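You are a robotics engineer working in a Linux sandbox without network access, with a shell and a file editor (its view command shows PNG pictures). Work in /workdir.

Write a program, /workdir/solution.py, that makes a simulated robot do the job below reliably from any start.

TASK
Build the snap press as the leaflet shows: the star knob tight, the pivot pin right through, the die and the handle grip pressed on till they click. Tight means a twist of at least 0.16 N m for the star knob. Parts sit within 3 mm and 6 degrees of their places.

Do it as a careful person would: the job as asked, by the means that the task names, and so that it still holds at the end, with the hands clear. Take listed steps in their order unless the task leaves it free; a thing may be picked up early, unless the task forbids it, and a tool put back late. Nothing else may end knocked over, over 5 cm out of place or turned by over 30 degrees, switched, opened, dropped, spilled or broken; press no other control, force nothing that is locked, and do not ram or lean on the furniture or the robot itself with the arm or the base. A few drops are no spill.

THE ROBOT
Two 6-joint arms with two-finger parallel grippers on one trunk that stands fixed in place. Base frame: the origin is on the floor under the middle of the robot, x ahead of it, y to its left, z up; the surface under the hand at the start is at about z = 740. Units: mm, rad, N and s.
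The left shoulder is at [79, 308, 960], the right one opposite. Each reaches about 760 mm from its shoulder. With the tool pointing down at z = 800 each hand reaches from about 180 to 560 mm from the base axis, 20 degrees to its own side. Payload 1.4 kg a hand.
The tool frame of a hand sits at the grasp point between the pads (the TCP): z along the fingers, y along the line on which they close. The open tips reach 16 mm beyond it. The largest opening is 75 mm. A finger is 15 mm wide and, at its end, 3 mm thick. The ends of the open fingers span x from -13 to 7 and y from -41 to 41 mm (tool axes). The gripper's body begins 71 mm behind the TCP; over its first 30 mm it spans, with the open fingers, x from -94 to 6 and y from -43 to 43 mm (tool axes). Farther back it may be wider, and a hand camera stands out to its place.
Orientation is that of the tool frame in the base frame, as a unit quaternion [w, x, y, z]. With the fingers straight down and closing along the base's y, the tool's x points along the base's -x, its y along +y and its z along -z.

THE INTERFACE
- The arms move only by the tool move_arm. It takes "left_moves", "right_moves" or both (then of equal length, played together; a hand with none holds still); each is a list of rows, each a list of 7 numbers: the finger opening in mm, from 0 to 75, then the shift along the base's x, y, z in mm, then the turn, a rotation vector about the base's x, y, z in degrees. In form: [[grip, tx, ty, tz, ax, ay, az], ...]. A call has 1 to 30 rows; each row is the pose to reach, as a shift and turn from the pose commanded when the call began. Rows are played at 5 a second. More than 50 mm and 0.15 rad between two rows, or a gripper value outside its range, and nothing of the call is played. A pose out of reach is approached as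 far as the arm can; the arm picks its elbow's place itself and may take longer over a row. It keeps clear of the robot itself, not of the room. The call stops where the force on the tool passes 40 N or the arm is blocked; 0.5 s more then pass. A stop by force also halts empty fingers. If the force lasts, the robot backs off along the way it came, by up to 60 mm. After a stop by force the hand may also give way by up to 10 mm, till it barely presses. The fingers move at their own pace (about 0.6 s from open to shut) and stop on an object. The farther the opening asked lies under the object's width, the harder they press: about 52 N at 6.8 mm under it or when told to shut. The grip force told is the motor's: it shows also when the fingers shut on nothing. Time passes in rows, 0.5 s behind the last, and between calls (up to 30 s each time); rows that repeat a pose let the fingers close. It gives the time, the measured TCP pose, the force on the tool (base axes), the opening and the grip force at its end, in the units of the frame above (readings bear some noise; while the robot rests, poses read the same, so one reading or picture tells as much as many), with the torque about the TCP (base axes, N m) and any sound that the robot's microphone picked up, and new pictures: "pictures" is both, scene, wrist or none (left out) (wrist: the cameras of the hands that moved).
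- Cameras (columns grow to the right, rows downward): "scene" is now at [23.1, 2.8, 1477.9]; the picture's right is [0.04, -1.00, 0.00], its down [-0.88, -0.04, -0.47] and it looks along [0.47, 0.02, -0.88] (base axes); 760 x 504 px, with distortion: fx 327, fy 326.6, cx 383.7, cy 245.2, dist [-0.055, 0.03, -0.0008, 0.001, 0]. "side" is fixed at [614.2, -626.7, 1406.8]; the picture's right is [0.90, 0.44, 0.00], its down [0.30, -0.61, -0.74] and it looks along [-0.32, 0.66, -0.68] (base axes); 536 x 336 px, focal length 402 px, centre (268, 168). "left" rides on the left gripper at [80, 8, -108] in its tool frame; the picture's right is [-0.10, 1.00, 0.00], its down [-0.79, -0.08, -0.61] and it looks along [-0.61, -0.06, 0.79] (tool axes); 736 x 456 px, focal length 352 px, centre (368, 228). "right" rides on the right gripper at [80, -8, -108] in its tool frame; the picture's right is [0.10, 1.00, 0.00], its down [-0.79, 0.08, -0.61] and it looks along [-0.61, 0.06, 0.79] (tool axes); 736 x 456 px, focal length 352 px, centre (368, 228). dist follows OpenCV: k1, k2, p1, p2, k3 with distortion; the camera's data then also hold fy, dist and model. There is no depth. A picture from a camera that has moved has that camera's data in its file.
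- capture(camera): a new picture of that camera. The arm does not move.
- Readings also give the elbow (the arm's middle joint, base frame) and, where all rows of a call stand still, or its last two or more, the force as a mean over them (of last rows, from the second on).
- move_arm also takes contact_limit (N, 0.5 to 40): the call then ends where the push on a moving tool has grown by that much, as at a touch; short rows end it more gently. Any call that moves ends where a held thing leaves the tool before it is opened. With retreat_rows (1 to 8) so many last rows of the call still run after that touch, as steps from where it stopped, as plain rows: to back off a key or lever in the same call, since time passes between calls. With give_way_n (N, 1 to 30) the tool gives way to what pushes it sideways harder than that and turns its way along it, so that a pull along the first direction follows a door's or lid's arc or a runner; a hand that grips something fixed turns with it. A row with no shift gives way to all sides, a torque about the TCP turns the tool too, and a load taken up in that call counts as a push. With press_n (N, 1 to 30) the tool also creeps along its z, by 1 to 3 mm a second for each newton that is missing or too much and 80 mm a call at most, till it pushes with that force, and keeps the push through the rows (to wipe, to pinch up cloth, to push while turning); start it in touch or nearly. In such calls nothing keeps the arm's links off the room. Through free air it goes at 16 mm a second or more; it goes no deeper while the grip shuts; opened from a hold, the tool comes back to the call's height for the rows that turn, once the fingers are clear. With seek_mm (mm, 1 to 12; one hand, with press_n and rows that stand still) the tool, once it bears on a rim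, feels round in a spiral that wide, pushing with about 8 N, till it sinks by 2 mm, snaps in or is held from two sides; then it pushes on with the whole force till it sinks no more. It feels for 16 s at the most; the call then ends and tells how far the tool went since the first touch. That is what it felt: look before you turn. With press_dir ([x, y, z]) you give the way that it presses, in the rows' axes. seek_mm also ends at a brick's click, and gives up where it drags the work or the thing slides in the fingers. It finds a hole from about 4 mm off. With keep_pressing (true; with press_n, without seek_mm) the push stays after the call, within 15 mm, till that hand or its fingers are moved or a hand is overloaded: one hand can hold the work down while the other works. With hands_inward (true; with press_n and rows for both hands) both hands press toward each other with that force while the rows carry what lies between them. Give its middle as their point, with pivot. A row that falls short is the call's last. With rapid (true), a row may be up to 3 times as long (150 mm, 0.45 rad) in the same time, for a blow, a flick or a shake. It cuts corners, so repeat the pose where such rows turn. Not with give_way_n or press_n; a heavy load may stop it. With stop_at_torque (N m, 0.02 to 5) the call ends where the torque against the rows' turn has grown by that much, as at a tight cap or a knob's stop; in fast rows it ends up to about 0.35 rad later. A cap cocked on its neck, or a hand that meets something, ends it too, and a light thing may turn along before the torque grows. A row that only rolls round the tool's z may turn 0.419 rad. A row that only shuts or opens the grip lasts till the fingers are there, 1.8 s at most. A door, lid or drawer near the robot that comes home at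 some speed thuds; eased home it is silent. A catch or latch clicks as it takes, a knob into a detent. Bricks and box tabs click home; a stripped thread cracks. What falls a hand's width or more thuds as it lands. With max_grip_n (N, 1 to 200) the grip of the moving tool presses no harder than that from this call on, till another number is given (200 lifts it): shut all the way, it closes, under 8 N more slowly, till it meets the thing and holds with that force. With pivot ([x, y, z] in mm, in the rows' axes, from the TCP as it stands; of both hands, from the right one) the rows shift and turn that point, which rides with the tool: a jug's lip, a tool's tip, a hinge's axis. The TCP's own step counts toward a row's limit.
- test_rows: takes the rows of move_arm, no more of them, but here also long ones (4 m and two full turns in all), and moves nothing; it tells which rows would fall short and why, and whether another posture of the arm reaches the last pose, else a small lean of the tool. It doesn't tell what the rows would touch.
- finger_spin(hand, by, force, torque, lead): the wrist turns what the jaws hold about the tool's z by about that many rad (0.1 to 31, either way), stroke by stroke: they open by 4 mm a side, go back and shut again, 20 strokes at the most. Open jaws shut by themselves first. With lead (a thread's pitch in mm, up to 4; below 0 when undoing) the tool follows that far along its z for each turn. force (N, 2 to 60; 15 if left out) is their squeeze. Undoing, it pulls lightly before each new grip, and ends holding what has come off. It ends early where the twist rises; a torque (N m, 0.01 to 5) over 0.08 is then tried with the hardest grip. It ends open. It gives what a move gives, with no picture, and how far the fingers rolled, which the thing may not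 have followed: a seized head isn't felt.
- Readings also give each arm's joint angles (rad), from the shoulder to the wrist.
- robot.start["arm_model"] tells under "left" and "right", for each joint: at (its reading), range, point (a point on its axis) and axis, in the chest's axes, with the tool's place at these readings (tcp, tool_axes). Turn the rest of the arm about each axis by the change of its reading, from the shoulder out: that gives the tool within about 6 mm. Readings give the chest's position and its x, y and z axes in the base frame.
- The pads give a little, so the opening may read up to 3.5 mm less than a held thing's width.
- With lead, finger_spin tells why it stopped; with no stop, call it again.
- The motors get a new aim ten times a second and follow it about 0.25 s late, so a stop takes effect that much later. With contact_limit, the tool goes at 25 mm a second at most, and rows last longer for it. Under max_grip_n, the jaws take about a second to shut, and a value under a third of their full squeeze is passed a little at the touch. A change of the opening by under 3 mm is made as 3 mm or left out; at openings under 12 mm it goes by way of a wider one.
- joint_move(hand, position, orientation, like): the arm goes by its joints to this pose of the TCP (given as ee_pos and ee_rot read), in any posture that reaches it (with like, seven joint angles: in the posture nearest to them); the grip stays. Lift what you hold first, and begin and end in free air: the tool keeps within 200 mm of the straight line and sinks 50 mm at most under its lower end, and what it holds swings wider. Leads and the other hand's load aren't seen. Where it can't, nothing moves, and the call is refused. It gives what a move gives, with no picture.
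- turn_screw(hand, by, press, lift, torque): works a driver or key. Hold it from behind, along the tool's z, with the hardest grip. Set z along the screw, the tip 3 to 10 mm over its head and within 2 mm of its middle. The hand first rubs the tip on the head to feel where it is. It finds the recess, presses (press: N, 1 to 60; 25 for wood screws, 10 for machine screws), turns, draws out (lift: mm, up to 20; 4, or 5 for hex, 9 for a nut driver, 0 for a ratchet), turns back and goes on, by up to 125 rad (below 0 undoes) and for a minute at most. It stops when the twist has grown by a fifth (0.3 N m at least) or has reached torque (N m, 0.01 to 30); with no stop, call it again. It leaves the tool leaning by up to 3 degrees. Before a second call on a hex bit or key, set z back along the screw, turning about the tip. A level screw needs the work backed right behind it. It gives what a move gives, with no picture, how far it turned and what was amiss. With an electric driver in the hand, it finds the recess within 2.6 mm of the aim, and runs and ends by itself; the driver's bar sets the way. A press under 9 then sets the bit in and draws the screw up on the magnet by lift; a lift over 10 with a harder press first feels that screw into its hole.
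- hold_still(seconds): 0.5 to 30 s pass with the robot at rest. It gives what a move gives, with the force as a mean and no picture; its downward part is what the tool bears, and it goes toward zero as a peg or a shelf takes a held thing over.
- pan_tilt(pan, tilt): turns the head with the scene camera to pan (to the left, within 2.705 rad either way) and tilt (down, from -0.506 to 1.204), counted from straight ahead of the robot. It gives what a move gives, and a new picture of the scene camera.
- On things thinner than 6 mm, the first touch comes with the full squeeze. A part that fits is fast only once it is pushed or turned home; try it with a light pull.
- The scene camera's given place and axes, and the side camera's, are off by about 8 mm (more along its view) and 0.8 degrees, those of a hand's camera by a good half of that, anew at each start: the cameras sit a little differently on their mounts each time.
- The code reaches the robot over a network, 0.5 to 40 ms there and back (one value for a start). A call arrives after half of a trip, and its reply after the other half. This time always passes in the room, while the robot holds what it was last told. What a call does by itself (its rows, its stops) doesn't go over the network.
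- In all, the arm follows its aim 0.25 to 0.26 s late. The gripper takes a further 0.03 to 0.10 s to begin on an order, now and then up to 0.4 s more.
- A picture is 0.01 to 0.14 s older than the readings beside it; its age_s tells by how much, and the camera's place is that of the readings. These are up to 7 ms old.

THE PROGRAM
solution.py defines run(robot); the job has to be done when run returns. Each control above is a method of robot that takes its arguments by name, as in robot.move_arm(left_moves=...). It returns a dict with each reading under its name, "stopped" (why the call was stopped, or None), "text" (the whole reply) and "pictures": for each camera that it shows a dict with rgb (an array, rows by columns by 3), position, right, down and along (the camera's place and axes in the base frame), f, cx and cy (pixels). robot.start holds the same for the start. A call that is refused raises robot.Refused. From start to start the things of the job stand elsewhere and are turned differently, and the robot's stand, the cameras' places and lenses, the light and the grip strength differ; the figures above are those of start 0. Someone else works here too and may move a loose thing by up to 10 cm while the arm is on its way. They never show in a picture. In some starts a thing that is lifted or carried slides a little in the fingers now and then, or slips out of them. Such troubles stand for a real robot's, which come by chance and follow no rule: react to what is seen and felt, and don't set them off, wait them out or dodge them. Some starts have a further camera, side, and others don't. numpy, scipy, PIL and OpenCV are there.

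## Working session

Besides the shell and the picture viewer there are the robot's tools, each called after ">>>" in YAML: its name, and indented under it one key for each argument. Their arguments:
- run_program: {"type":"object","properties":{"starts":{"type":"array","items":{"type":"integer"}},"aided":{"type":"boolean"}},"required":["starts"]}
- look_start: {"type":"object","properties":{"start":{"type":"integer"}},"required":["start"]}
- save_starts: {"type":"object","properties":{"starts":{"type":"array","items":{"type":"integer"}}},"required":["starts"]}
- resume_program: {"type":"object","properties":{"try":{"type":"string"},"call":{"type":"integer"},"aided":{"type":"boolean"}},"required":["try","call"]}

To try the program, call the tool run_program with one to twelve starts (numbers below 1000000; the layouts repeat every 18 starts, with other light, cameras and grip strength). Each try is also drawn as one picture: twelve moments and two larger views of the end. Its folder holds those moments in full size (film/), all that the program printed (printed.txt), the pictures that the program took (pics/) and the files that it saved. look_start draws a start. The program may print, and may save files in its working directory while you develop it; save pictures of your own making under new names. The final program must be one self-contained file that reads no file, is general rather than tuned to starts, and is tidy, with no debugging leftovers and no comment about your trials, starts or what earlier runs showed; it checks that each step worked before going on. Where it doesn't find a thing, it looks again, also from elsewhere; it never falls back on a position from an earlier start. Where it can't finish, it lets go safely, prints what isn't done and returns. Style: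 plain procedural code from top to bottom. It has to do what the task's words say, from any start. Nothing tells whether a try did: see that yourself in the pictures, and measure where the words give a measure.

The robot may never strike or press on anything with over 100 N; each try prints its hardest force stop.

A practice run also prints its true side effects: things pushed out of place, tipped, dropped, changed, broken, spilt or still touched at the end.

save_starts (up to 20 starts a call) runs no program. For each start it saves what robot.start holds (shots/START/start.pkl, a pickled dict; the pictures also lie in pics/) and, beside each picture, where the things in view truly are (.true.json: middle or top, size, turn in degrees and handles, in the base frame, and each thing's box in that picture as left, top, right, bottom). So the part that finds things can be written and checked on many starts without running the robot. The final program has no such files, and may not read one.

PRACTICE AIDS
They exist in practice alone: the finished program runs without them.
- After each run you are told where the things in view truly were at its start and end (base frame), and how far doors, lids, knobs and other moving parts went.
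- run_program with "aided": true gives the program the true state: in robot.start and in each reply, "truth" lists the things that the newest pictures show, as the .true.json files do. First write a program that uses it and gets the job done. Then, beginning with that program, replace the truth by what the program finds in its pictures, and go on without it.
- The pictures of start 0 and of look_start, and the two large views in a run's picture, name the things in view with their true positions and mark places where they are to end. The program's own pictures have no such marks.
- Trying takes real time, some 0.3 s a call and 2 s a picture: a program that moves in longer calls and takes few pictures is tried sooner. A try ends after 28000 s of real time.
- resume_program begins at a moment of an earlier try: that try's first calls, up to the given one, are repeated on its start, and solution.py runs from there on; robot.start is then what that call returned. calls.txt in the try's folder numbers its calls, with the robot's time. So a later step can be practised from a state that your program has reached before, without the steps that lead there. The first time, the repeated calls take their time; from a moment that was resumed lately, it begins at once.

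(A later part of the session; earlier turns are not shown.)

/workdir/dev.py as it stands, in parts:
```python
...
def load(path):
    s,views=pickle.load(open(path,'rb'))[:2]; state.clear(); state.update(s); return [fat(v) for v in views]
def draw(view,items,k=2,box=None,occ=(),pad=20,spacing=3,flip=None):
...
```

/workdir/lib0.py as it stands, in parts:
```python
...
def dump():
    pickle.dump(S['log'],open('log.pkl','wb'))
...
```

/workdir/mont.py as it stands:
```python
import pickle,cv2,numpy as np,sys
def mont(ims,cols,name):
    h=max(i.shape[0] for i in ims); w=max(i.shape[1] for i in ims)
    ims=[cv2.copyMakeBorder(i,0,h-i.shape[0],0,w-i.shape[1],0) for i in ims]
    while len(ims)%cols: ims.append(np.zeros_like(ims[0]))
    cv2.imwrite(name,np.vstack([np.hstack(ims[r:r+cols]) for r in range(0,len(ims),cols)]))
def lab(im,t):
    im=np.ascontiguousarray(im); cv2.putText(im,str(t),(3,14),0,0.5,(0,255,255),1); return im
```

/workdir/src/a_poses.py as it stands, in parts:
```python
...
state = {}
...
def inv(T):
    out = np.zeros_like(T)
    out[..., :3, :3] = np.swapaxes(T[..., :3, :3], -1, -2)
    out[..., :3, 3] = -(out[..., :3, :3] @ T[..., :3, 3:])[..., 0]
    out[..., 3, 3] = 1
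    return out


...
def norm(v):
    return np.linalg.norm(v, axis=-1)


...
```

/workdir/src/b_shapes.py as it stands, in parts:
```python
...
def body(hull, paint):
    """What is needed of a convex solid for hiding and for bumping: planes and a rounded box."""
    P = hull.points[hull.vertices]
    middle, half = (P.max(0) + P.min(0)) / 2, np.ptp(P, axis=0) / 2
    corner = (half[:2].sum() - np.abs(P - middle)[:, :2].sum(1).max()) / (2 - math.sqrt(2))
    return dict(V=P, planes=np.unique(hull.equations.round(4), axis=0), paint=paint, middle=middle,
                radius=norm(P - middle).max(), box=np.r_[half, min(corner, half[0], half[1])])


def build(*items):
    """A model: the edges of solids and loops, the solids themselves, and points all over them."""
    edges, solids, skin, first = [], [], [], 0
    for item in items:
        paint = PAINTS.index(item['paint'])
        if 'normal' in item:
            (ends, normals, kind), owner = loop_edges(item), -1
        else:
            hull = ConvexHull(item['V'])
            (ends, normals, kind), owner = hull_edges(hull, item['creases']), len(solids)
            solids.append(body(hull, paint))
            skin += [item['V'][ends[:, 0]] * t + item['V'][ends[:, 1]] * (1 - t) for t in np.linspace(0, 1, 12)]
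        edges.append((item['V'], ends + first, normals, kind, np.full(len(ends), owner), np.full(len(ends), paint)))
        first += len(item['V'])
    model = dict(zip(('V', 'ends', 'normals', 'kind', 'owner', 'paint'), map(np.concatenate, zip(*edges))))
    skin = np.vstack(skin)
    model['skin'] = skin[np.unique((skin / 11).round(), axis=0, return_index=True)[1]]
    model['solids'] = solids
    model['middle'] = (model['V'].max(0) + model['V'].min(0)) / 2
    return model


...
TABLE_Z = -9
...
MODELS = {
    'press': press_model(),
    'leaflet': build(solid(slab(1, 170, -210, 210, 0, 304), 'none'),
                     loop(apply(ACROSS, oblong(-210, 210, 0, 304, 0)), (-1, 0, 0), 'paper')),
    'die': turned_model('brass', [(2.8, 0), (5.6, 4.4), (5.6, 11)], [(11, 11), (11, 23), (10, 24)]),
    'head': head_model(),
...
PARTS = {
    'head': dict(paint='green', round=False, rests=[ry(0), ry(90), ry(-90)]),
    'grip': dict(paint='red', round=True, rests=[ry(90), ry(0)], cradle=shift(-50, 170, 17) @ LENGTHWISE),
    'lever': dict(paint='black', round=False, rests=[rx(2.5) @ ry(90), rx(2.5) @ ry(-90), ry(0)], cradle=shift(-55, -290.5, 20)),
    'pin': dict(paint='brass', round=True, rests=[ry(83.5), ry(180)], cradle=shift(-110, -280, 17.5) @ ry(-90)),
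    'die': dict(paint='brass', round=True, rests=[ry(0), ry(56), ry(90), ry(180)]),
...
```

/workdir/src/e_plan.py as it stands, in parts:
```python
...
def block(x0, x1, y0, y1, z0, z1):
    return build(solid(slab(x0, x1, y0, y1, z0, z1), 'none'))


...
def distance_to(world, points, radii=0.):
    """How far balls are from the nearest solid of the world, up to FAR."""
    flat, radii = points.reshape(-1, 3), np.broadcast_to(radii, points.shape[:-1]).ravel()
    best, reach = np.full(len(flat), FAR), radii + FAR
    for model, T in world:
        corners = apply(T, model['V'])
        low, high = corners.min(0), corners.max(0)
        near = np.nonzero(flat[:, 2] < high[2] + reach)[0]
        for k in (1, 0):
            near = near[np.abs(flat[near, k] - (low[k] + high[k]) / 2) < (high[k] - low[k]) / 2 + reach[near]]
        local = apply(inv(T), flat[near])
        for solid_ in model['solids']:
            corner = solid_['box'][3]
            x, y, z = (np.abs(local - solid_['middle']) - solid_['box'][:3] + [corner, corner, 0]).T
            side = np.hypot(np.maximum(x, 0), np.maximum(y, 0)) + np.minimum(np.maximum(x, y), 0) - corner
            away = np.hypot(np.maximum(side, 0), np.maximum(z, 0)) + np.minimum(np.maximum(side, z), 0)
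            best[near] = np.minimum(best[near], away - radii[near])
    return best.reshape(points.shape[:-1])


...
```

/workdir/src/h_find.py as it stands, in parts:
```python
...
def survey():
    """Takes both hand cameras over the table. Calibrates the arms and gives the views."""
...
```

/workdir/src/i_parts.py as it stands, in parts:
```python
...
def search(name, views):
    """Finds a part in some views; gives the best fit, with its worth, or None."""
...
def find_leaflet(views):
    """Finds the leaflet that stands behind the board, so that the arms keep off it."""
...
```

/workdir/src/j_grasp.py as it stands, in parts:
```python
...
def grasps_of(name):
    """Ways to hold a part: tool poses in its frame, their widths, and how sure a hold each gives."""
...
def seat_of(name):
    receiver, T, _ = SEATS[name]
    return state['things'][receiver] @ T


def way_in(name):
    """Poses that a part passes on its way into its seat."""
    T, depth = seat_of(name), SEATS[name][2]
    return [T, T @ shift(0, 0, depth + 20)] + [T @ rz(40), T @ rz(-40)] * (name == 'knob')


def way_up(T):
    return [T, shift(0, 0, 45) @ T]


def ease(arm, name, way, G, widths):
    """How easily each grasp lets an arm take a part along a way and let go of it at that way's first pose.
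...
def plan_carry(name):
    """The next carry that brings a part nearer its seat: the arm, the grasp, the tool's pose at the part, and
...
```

```bash
cd /workdir && mkdir -p states && cat > t15.py <<'EOF'
from dev import *
import dev,sys
dev.note=lambda *a: None
for r in sys.argv[1].split(','):
    d=sorted(glob.glob(f'runs/01[0145]_start{r}'))[-1]; views=load(d+'/survey.pkl')
    state['fixtures']={'table':state['fixtures']['table']}
    state['things']['leaflet']=find_leaflet(views[:1])
    for name in PARTS: state['things'][name]=search(name,views)['T']
    pickle.dump(dict(state),open(f'states/{int(r)%18}.pkl','wb'))
EOF
(OMP_NUM_THREADS=1 python3 t15.py 18,19,20,21,22,23,24,25 & OMP_NUM_THREADS=1 python3 t15.py 26,27,28,29,30,31,33,34; wait); ls states
cat > t16.py <<'EOF'
from dev import *
import dev,sys
np.set_printoptions(precision=2,suppress=True,linewidth=200)
t0=time.time()
for n in SEATS: G,w,s=grasps_of(n); print(n,len(G),np.unique(w,return_counts=True),s.max().round(2),round(time.time()-t0,1))
for r in sys.argv[1].split(','):
    state.clear(); state.update(pickle.load(open(f'states/{r}.pkl','rb')))
    print('layout',r,inv(state['site'])[:3,3].round())
    for name in (sys.argv[2].split(',') if len(sys.argv)>2 else SEATS):
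        for other in list(SEATS)[:list(SEATS).index(name)]: state['things'][other]=seat_of(other)
        for k in range(4):
            t0=time.time()
            try: arm,G,w,T,place=plan_carry(name)
            except Setback as e: print('   FAIL',e); break
            if time.time()-t0>6: print('   time',round(time.time()-t0))
            if place is None: break
            state['things'][name]=place
EOF
python3 t16.py 0,15
```

```text
0.pkl
1.pkl
10.pkl
11.pkl
12.pkl
13.pkl
15.pkl
16.pkl
2.pkl
3.pkl
4.pkl
5.pkl
6.pkl
7.pkl
8.pkl
9.pkl
die 493 (array([22.]), array([493])) 0.82 0.0
head 3139 (array([28., 30., 38.]), array([1141,  911, 1087])) 0.99 0.7
knob 500 (array([31.]), array([500])) 1.0 0.7
spring 500 (array([28.]), array([500])) 1.0 0.7
ram 243 (array([16.2, 29. ]), array([ 57, 186])) 0.96 0.7
lever 1599 (array([10.9, 11.4, 24. ]), array([228, 619, 752])) 1.0 1.1
pin 476 (array([15.]), array([476])) 0.81 1.1
grip 454 (array([23.]), array([454])) 1.0 1.1
layout 0 [445. -51. 745.]
plan die left direct score 0.5 start 1.0 goal 0.63 sure 0.81 w 22.0 lean 11.24 best [1.   0.96] [0.94 0.94]
plan head left [-130.66 -203.06   19.  ] score 0.05 start 1.0 goal 0.0 sure 0.5 w 28.0 lean 44.2 best [1. 0.] [1. 1.]
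plan head right direct score 0.34 start 1.0 goal 0.42 sure 0.81 w 28.0 lean 2.76 best [0.37 1.  ] [1. 1.]
plan knob right [  43.43 -148.66    0.  ] score 0.34 start 1.0 goal 0.0 sure 1.0 w 31.0 lean 17.69 best [1. 1.] [0.14 1.  ]
   time 8
plan knob right direct score 0.99 start 1.0 goal 1.0 sure 0.99 w 31.0 lean 20.3 best [0. 1.] [0.14 1.  ]
plan spring left direct score 0.91 start 1.0 goal 1.0 sure 0.91 w 28.0 lean 38.02 best [1. 1.] [1. 1.]
plan ram left direct score 0.47 start 1.0 goal 1.0 sure 0.47 w 29.0 lean 52.85 best [1. 1.] [1. 1.]
plan lever right direct score 0.61 start 0.66 goal 1.0 sure 0.92 w 11.4 lean 35.96 best [0. 1.] [1. 1.]
plan pin right [  61.65 -213.74    3.36] score 0.13 start 1.0 goal 0.0 sure 0.69 w 15.0 lean 30.47 best [0.7 1. ] [0.96 0.96]
plan pin right direct score 0.37 start 1.0 goal 0.53 sure 0.7 w 15.0 lean 34.58 best [0. 1.] [0.96 0.96]
plan grip left direct score 0.98 start 1.0 goal 1.0 sure 0.98 w 23.0 lean 44.15 best [1. 1.] [1. 1.]
layout 15 [595.  54. 749.]
plan die left direct score 0.48 start 1.0 goal 0.61 sure 0.79 w 22.0 lean 28.89 best [1. 0.] [0.94 0.67]
plan head left direct score 0.82 start 1.0 goal 1.0 sure 0.82 w 28.0 lean 49.62 best [1. 1.] [1. 1.]
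plan knob right direct score 0.99 start 1.0 goal 1.0 sure 0.99 w 31.0 lean 50.29 best [1. 1.] [0. 1.]
plan spring left direct score 0.13 start 0.26 goal 1.0 sure 0.5 w 28.0 lean 48.55 best [0.26 0.  ] [1.   0.22]
plan ram left direct score 0.44 start 1.0 goal 1.0 sure 0.44 w 29.0 lean 66.46 best [1. 1.] [1. 0.]
plan lever left direct score 0.0 start 0.0 goal 0.0 sure 0.96 w 11.4 lean 177.25 best [0. 1.] [0.85 1.  ]
   FAIL no way to hold the lever
plan pin left direct score 0.37 start 1.0 goal 0.54 sure 0.68 w 15.0 lean 51.62 best [1. 1.] [0.96 1.  ]
plan grip left direct score 1.0 start 1.0 goal 1.0 sure 1.0 w 23.0 lean 30.29 best [1. 0.] [1. 1.]
```

```bash
cd /workdir && cat > t17.py <<'EOF'
from dev import *
import dev,sys
np.set_printoptions(precision=2,suppress=True,linewidth=200)
r,name=sys.argv[1:3]
state.update(pickle.load(open(f'states/{r}.pkl','rb')))
for other in list(SEATS)[:list(SEATS).index(name)]: state['things'][other]=seat_of(other)
G,w,sure=grasps_of(name)
for tag,way in (('start',way_up(state['things'][name])),('goal',way_in(name))):
    for h,arm in state['arms'].items():
        s,T=ease(arm,name,way,G,w); k=np.argsort(-s*sure)[:(s>0).sum()]
        print(tag,h,len(k))
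        for j in k[::max(1,len(k)//10)]: print('   ',round(s[j],2),round(sure[j],2),w[j],'at',G[j][:3,3],'z',G[j][:3,2],'y',G[j][:3,1])
EOF
python3 t17.py 15 lever
```

```text
start left 0
start right 212
    1.0 0.97 11.4 at [ 0.   40.83 10.93] z [ 0.    0.76 -0.65] y [1. 0. 0.]
    0.95 0.96 11.4 at [ 0.   38.54 10.92] z [ 0.    0.11 -0.99] y [1. 0. 0.]
    0.87 0.94 11.4 at [ 0.   45.18  9.77] z [-0.   -0.07 -1.  ] y [-1.  0.  0.]
    0.77 0.96 11.4 at [ 0.   48.56  7.09] z [ 0.    0.27 -0.96] y [1. 0. 0.]
    0.77 0.92 11.4 at [ 0.   23.46  8.68] z [-0.   -0.05 -1.  ] y [-1.  0.  0.]
    0.73 0.97 11.4 at [ 0.   31.8   5.74] z [ 0.    0.51 -0.86] y [-1.  0.  0.]
    0.69 0.99 11.4 at [ 0.   34.25 -0.73] z [ 0.    0.78 -0.63] y [-1.  0.  0.]
    0.72 0.93 11.4 at [ 0.   22.43  3.57] z [ 0.    0.44 -0.9 ] y [-1.  0.  0.]
    0.65 0.93 11.4 at [ 0.   22.08  2.16] z [ 0.    0.77 -0.64] y [-1.  0.  0.]
    0.42 0.96 11.4 at [ 0.   51.07  4.66] z [-0.   -0.32 -0.95] y [ 1.  0. -0.]
    0.22 0.91 11.4 at [ 0.   28.51  6.84] z [-0.   -0.56 -0.83] y [ 1.  0. -0.]
goal left 45
    0.8 0.78 10.9 at [-3.01 91.6   0.  ] z [ 0.47 -0.88 -0.  ] y [ 0.  0. -1.]
    0.78 0.76 10.9 at [-4.79 97.04  0.  ] z [ 0.4  -0.92 -0.  ] y [ 0.  0. -1.]
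    0.72 0.66 10.9 at [-0.38 92.93  2.16] z [ 0.1  -0.81 -0.58] y [0.98 0.   0.17]
    0.55 0.74 10.9 at [-3.63 87.57  0.  ] z [0.82 0.57 0.  ] y [ 0.  0. -1.]
    0.53 0.73 10.9 at [ -2.85 100.51   0.  ] z [ 0.31 -0.95 -0.  ] y [ 0. -0.  1.]
    0.39 0.95 11.4 at [ 0.   45.97  9.64] z [-0.   -0.94 -0.33] y [ 1. -0. -0.]
    0.46 0.74 10.9 at [ -0.98 100.61   0.  ] z [ 0.28 -0.96 -0.  ] y [ 0.  0. -1.]
    0.42 0.71 10.9 at [-4.69 90.98  0.  ] z [0.85 0.53 0.  ] y [ 0.  0. -1.]
    0.36 0.71 10.9 at [-3.48 94.59  0.  ] z [0.86 0.5  0.  ] y [ 0.  0. -1.]
    0.25 0.93 11.4 at [ 0.   30.26 -2.76] z [-0.   -0.92 -0.39] y [ 1. -0. -0.]
    0.23 0.93 11.4 at [ 0.   29.91  2.44] z [-0.   -0.93 -0.38] y [ 1. -0. -0.]
    0.14 0.93 11.4 at [ 0.   30.05 -0.83] z [-0.   -0.89 -0.46] y [ 1. -0. -0.]
goal right 22
    0.98 0.77 10.9 at [-1.94 83.41  0.  ] z [0.99 0.11 0.  ] y [ 0.  0. -1.]
    1.0 0.74 10.9 at [-3.63 87.57  0.  ] z [0.82 0.57 0.  ] y [ 0.  0. -1.]
    1.0 0.72 10.9 at [-3.62 92.46  0.  ] z [0.97 0.26 0.  ] y [ 0.  0. -1.]
    1.0 0.71 10.9 at [-3.48 94.59  0.  ] z [0.86 0.5  0.  ] y [ 0.  0. -1.]
    1.0 0.71 10.9 at [-3.85 95.77  0.  ] z [0.98 0.21 0.  ] y [ 0.  0. -1.]
    1.0 0.67 10.9 at [-6.03 91.39  0.  ] z [0.94 0.34 0.  ] y [ 0.  0. -1.]
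    0.95 0.7 10.9 at [-5.81 94.59  0.  ] z [0.99 0.14 0.  ] y [ 0.  0. -1.]
    1.0 0.64 10.9 at [-7.22 87.5   0.  ] z [0.97 0.23 0.  ] y [ 0.  0. -1.]
    0.86 0.67 10.9 at [-7.87 82.86  0.  ] z [1.   0.05 0.  ] y [ 0.  0. -1.]
    0.89 0.54 10.9 at [-8.83 96.52  0.  ] z [ 0.98 -0.2  -0.  ] y [0. 0. 1.]
    0.37 0.58 10.9 at [-10.04  84.33   0.  ] z [ 1.   -0.08 -0.  ] y [ 0.  0. -1.]
```

```bash
cd /workdir && python3 - <<'EOF'
p='src/b_shapes.py'; s=open(p).read()
old=s[s.index("    middle, half = (P.max(0)"):s.index("def build(*items)")]
new='''    middle, half = (P.max(0) + P.min(0)) / 2, np.ptp(P, axis=0) / 2
    orders = np.array([[0, 1, 2], [1, 2, 0], [2, 0, 1]])
    corners = (half[orders[:, :2]].sum(1) - np.abs(P - middle)[:, orders[:, :2]].sum(2).max(0)) / (2 - math.sqrt(2))
    order = orders[corners.argmax()]
    return dict(V=P, planes=np.unique(hull.equations.round(4), axis=0), paint=paint, middle=middle, order=order,
                radius=norm(P - middle).max(), half=half[order], corner=min(corners.max(), *half[order[:2]]))


'''
s=s.replace(old,new); open(p,'w').write(s)
p='src/e_plan.py'; s=open(p).read()
s=s.replace("""            corner = solid_['box'][3]
            x, y, z = (np.abs(local - solid_['middle']) - solid_['box'][:3] + [corner, corner, 0]).T""",
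"""            corner = solid_['corner']
            x, y, z = (np.abs(local - solid_['middle'])[:, solid_['order']] - solid_['half'] + [corner, corner, 0]).T""")
open(p,'w').write(s)
p='dev.py'; s=open(p).read()
s=s.replace("state.update(s); return","state.update(s); refresh(); return")
s+='''
def refresh():
    state['fixtures']={'table':(block(-2000,2000,-2000,2000,-60,TABLE_Z),np.eye(4))}
def load_state(r):
    state.clear(); state.update(pickle.load(open(f'/workdir/states/{r}.pkl','rb'))); refresh()
'''
open(p,'w').write(s)
for p in ('t16.py','t17.py'):
    s=open(p).read().replace("state.clear(); state.update(pickle.load(open(f'states/{r}.pkl','rb')))","load_state(r)").replace("state.update(pickle.load(open(f'states/{r}.pkl','rb')))","load_state(r)"); open(p,'w').write(s)
EOF
python3 -c "
from dev import *
for n,m in MODELS.items(): print(n,[(s['order'][2],round(s['corner'],1)) for s in m['solids']])" | sed 's/np.int64//g; s/np.float64//g'
python3 t17.py 15 lever
```

```text
press [((2), (14.8)), ((2), (4.1)), ((0), (0.0)), ((2), (3.9)), ((2), (17.1)), ((2), (0.0)), ((1), (0.0)), ((0), (0.0)), ((2), (0.0)), ((2), (0.0)), ((0), (0.0)), ((2), (0.0))]
leaflet [((2), (0.0))]
die [((2), (5.6)), ((2), (11.1))]
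head [((2), (6.9)), ((2), (0.0)), ((2), (10.5)), ((2), (1.6)), ((2), (1.6))]
knob [((2), (14.9)), ((2), (13.3))]
spring [((2), (14.1))]
ram [((2), (8.1)), ((2), (14.6))]
lever [((0), (4.3)), ((1), (5.4)), ((1), (9.1)), ((1), (5.5))]
pin [((2), (3.7)), ((2), (7.5))]
grip [((2), (11.6)), ((2), (11.6))]
start left 57
    1.0 0.67 10.9 at [ 1.02 99.66 -0.85] z [ 0.55 -0.7  -0.46] y [0.64 0.   0.77]
    1.0 0.5 10.9 at [-0.76 93.84  1.31] z [ 0.38 -0.64 -0.66] y [0.87 0.   0.5 ]
    1.0 0.39 10.9 at [-3.09 99.8   2.6 ] z [ 0.71 -0.37 -0.6 ] y [0.64 0.   0.77]
    0.55 0.65 10.9 at [ 0.   98.04 -0.01] z [ 0.12 -0.71 -0.69] y [0.98 0.   0.17]
    1.0 0.34 10.9 at [-5.23 98.2   1.9 ] z [ 0.9  -0.28 -0.33] y [0.34 0.   0.94]
    0.9 0.36 10.9 at [ -4.96 100.29   1.8 ] z [ 0.77 -0.57 -0.28] y [0.34 0.   0.94]
    0.95 0.3 10.9 at [ -2.95 100.03   5.11] z [ 0.44 -0.47 -0.76] y [0.87 0.   0.5 ]
    0.77 0.34 10.9 at [-4.8  94.67  4.03] z [ 0.75 -0.2  -0.63] y [0.64 0.   0.77]
    0.7 0.28 10.9 at [-6.08 99.62  2.21] z [ 0.71 -0.65 -0.26] y [0.34 0.   0.94]
    0.56 0.31 10.9 at [ -5.48 100.4    1.99] z [ 0.69 -0.67 -0.25] y [0.34 0.   0.94]
    0.26 0.51 10.9 at [-4.   94.    1.46] z [ 0.93 -0.12 -0.34] y [-0.34  0.   -0.94]
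    0.28 0.31 10.9 at [-8.73 83.48  3.18] z [ 0.92 -0.19 -0.34] y [-0.34  0.   -0.94]
start right 379
    1.0 0.97 11.4 at [ 0.   40.83 10.93] z [ 0.    0.76 -0.65] y [1. 0. 0.]
    0.95 0.89 11.4 at [ 0.   19.21 11.07] z [ 0.    0.74 -0.67] y [-1.  0.  0.]
    0.77 0.95 11.4 at [ 0.   32.06  8.03] z [ 0.    0.74 -0.67] y [1. 0. 0.]
    0.72 0.98 11.4 at [ 0.   45.62  1.6 ] z [ 0.    0.43 -0.9 ] y [1. 0. 0.]
    0.73 0.93 11.4 at [ 0.   29.39  6.76] z [ 0.    0.34 -0.94] y [1. 0. 0.]
    0.68 0.94 11.4 at [ 0.   26.03  5.18] z [ 0.    0.77 -0.64] y [-1.  0.  0.]
    1.0 0.55 10.9 at [-0.81 85.05  4.59] z [ 0.17 -0.03 -0.98] y [-0.98  0.   -0.17]
    1.0 0.46 10.9 at [-6.02 93.84  5.05] z [ 0.76 -0.13 -0.64] y [-0.64  0.   -0.77]
    0.39 0.96 11.4 at [ 0.   39.13  8.23] z [-0.   -0.39 -0.92] y [ 1.  0. -0.]
    0.31 0.97 11.4 at [ 0.   47.34  5.89] z [-0.   -0.43 -0.9 ] y [ 1.  0. -0.]
    0.28 0.55 10.9 at [ 0.12 90.11  0.67] z [-0.17  0.2  -0.96] y [-0.98 -0.    0.17]
goal left 363
    1.0 0.77 10.9 at [-3.76 91.83  3.15] z [ 0.56 -0.68 -0.47] y [-0.64  0.   -0.77]
    1.0 0.73 10.9 at [-2.68 94.21  2.25] z [ 0.66 -0.51 -0.55] y [-0.64  0.   -0.77]
    1.0 0.67 10.9 at [-1.54 93.82  0.56] z [ 0.56 -0.81 -0.2 ] y [0.34 0.   0.94]
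    1.0 0.59 10.9 at [-1.29 90.48  0.47] z [ 0.62 -0.75 -0.23] y [-0.34  0.   -0.94]
    0.81 0.64 10.9 at [ 0.21 88.12 -0.08] z [ 0.92  0.2  -0.33] y [-0.34  0.   -0.94]
    1.0 0.45 10.9 at [-5.8  89.17  2.11] z [ 0.94 -0.06 -0.34] y [-0.34  0.   -0.94]
    1.0 0.39 10.9 at [-3.66 95.19  1.33] z [ 0.72 -0.65 -0.26] y [0.34 0.   0.94]
    0.53 0.63 10.9 at [ -2.85 100.51   0.  ] z [ 0.31 -0.95 -0.  ] y [ 0. -0.  1.]
    0.39 0.72 10.9 at [ -1.23 100.94   0.  ] z [ 0.38 -0.92 -0.  ] y [ 0. -0.  1.]
    0.55 0.38 10.9 at [-3.63 87.57  0.  ] z [0.82 0.57 0.  ] y [ 0.  0. -1.]
    0.26 0.42 10.9 at [-3.44 86.95  1.25] z [ 0.83  0.47 -0.3 ] y [-0.34  0.   -0.94]
goal right 64
    1.0 0.64 10.9 at [-0.01 94.01  0.01] z [ 0.55  0.7  -0.46] y [-0.64  0.   -0.77]
    1.0 0.58 10.9 at [-0.01 84.72  0.  ] z [ 0.9   0.3  -0.33] y [-0.34  0.   -0.94]
    1.0 0.54 10.9 at [-1.55 86.43  0.56] z [ 0.84  0.44 -0.31] y [-0.34  0.   -0.94]
    1.0 0.49 10.9 at [-2.25 83.43  1.89] z [ 0.52  0.74 -0.44] y [-0.64  0.   -0.77]
    1.0 0.46 10.9 at [-8.23 91.26  0.  ] z [0.98 0.18 0.  ] y [-0.  0.  1.]
    1.0 0.42 10.9 at [-3.48 94.59  0.  ] z [0.86 0.5  0.  ] y [ 0.  0. -1.]
    0.78 0.52 10.9 at [-4.49 84.89  0.  ] z [1.   0.05 0.  ] y [ 0.  0. -1.]
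    1.0 0.32 10.9 at [-8.78 94.87  0.  ] z [0.98 0.17 0.  ] y [-0.  0.  1.]
    0.77 0.4 10.9 at [-3.11 92.58  2.61] z [ 0.49  0.76 -0.41] y [-0.64  0.   -0.77]
    0.65 0.43 10.9 at [-2.15 93.63  1.8 ] z [ 0.66  0.52 -0.55] y [-0.64  0.   -0.77]
    0.25 0.59 10.9 at [-0.38 89.1   0.32] z [ 0.7   0.39 -0.59] y [-0.64  0.   -0.77]
```

```bash
cd /workdir && (OMP_NUM_THREADS=1 python3 t16.py 0,1,2,3,4,5,6,7 > /tmp/a.txt & OMP_NUM_THREADS=1 python3 t16.py 8,9,10,11,12,13,15,16 > /tmp/b.txt; wait); cat /tmp/a.txt /tmp/b.txt | grep -e layout -e plan -e FAIL -e time | awk '/layout/||/FAIL/||/time/||!/direct/{print;next} {if ($6<0.35) print}' | cut -c1-150
```

```text
layout 0 [445. -51. 745.]
plan head left [-130.66 -203.06   19.  ] score 0.05 start 1.0 goal 0.0 sure 0.5 w 28.0 lean 44.2 best [1. 0.] [1. 1.]
plan head right direct score 0.34 start 1.0 goal 0.42 sure 0.81 w 28.0 lean 2.76 best [0.37 1.  ] [1. 1.]
plan knob right [  43.43 -148.66    0.  ] score 0.34 start 1.0 goal 0.0 sure 1.0 w 31.0 lean 17.69 best [1. 1.] [0.14 1.  ]
   time 8
plan pin right [  61.65 -213.74    3.36] score 0.13 start 1.0 goal 0.0 sure 0.69 w 15.0 lean 30.47 best [0.7 1. ] [0.96 0.96]
layout 1 [446.  -3. 756.]
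plan head right [  49.75 -259.6     0.  ] score 0.27 start 1.0 goal 0.0 sure 0.79 w 30.0 lean 5.64 best [0.48 1.  ] [1. 1.]
   time 6
plan pin right [-104.77 -223.54    3.36] score 0.13 start 1.0 goal 0.0 sure 0.75 w 15.0 lean 20.31 best [1. 1.] [0.96 0.96]
layout 2 [482. 108. 746.]
plan pin left direct score 0.33 start 1.0 goal 0.52 sure 0.64 w 15.0 lean 28.47 best [1. 1.] [0.96 1.  ]
layout 3 [484.  -8. 739.]
plan knob right [-147.91  189.8    16.87] score 0.34 start 1.0 goal 0.0 sure 1.0 w 31.0 lean 21.85 best [1. 1.] [0. 1.]
plan pin right direct score 0.16 start 1.0 goal 0.38 sure 0.43 w 15.0 lean 13.31 best [1. 1.] [1. 1.]
layout 4 [487.  -2. 756.]
plan pin right direct score 0.16 start 1.0 goal 0.38 sure 0.43 w 15.0 lean 12.89 best [1. 1.] [1. 1.]
layout 5 [531.  91. 754.]
layout 6 [479. 156. 734.]
plan pin left direct score 0.22 start 1.0 goal 0.51 sure 0.43 w 15.0 lean 19.61 best [1. 1.] [0.96 0.96]
layout 7 [492.  38. 760.]
plan pin right direct score 0.13 start 1.0 goal 0.35 sure 0.38 w 15.0 lean 7.21 best [1. 1.] [0.96 1.  ]
layout 8 [524.  90. 743.]
layout 9 [528.  51. 757.]
plan head right [ -91.8  -131.59    0.  ] score 0.28 start 1.0 goal 0.0 sure 0.86 w 38.0 lean 16.88 best [0.45 1.  ] [1. 1.]
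plan ram left direct score 0.22 start 0.66 goal 1.0 sure 0.33 w 29.0 lean 78.59 best [0.66 1.  ] [1.   0.38]
layout 10 [467. 159. 751.]
plan pin left direct score 0.25 start 1.0 goal 0.53 sure 0.47 w 15.0 lean 20.98 best [1. 1.] [0.96 0.96]
layout 11 [440.  -5. 760.]
plan pin right direct score 0.13 start 1.0 goal 0.35 sure 0.38 w 15.0 lean 6.88 best [1. 1.] [0.99 1.  ]
layout 12 [499.  54. 754.]
plan ram left [-112.34  188.63    7.84] score 0.14 start 0.48 goal 0.0 sure 0.88 w 16.2 lean 25.41 best [0.78 0.  ] [1.   0.74]
plan pin left direct score 0.25 start 0.89 goal 0.43 sure 0.66 w 15.0 lean 36.4 best [1. 1.] [0.96 1.  ]
layout 13 [481.  53. 766.]
plan head left direct score 0.0 start 0.0 goal 0.0 sure 0.72 w 28.0 lean 85.83 best [0.36 0.  ] [1. 1.]
   FAIL no way to hold the head
plan pin left direct score 0.21 start 1.0 goal 0.44 sure 0.47 w 15.0 lean 33.23 best [1. 1.] [0.96 1.  ]
layout 15 [595.  54. 749.]
plan spring left direct score 0.13 start 0.26 goal 1.0 sure 0.5 w 28.0 lean 48.55 best [0.26 0.  ] [1.   0.22]
layout 16 [480.  52. 740.]
plan die left [-157.44  -13.76   11.06] score 0.16 start 1.0 goal 0.0 sure 0.77 w 22.0 lean 11.82 best [1.   0.56] [0.94 0.94]
plan pin left direct score 0.25 start 0.88 goal 0.43 sure 0.66 w 15.0 lean 36.04 best [1. 1.] [0.96 1.  ]
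```

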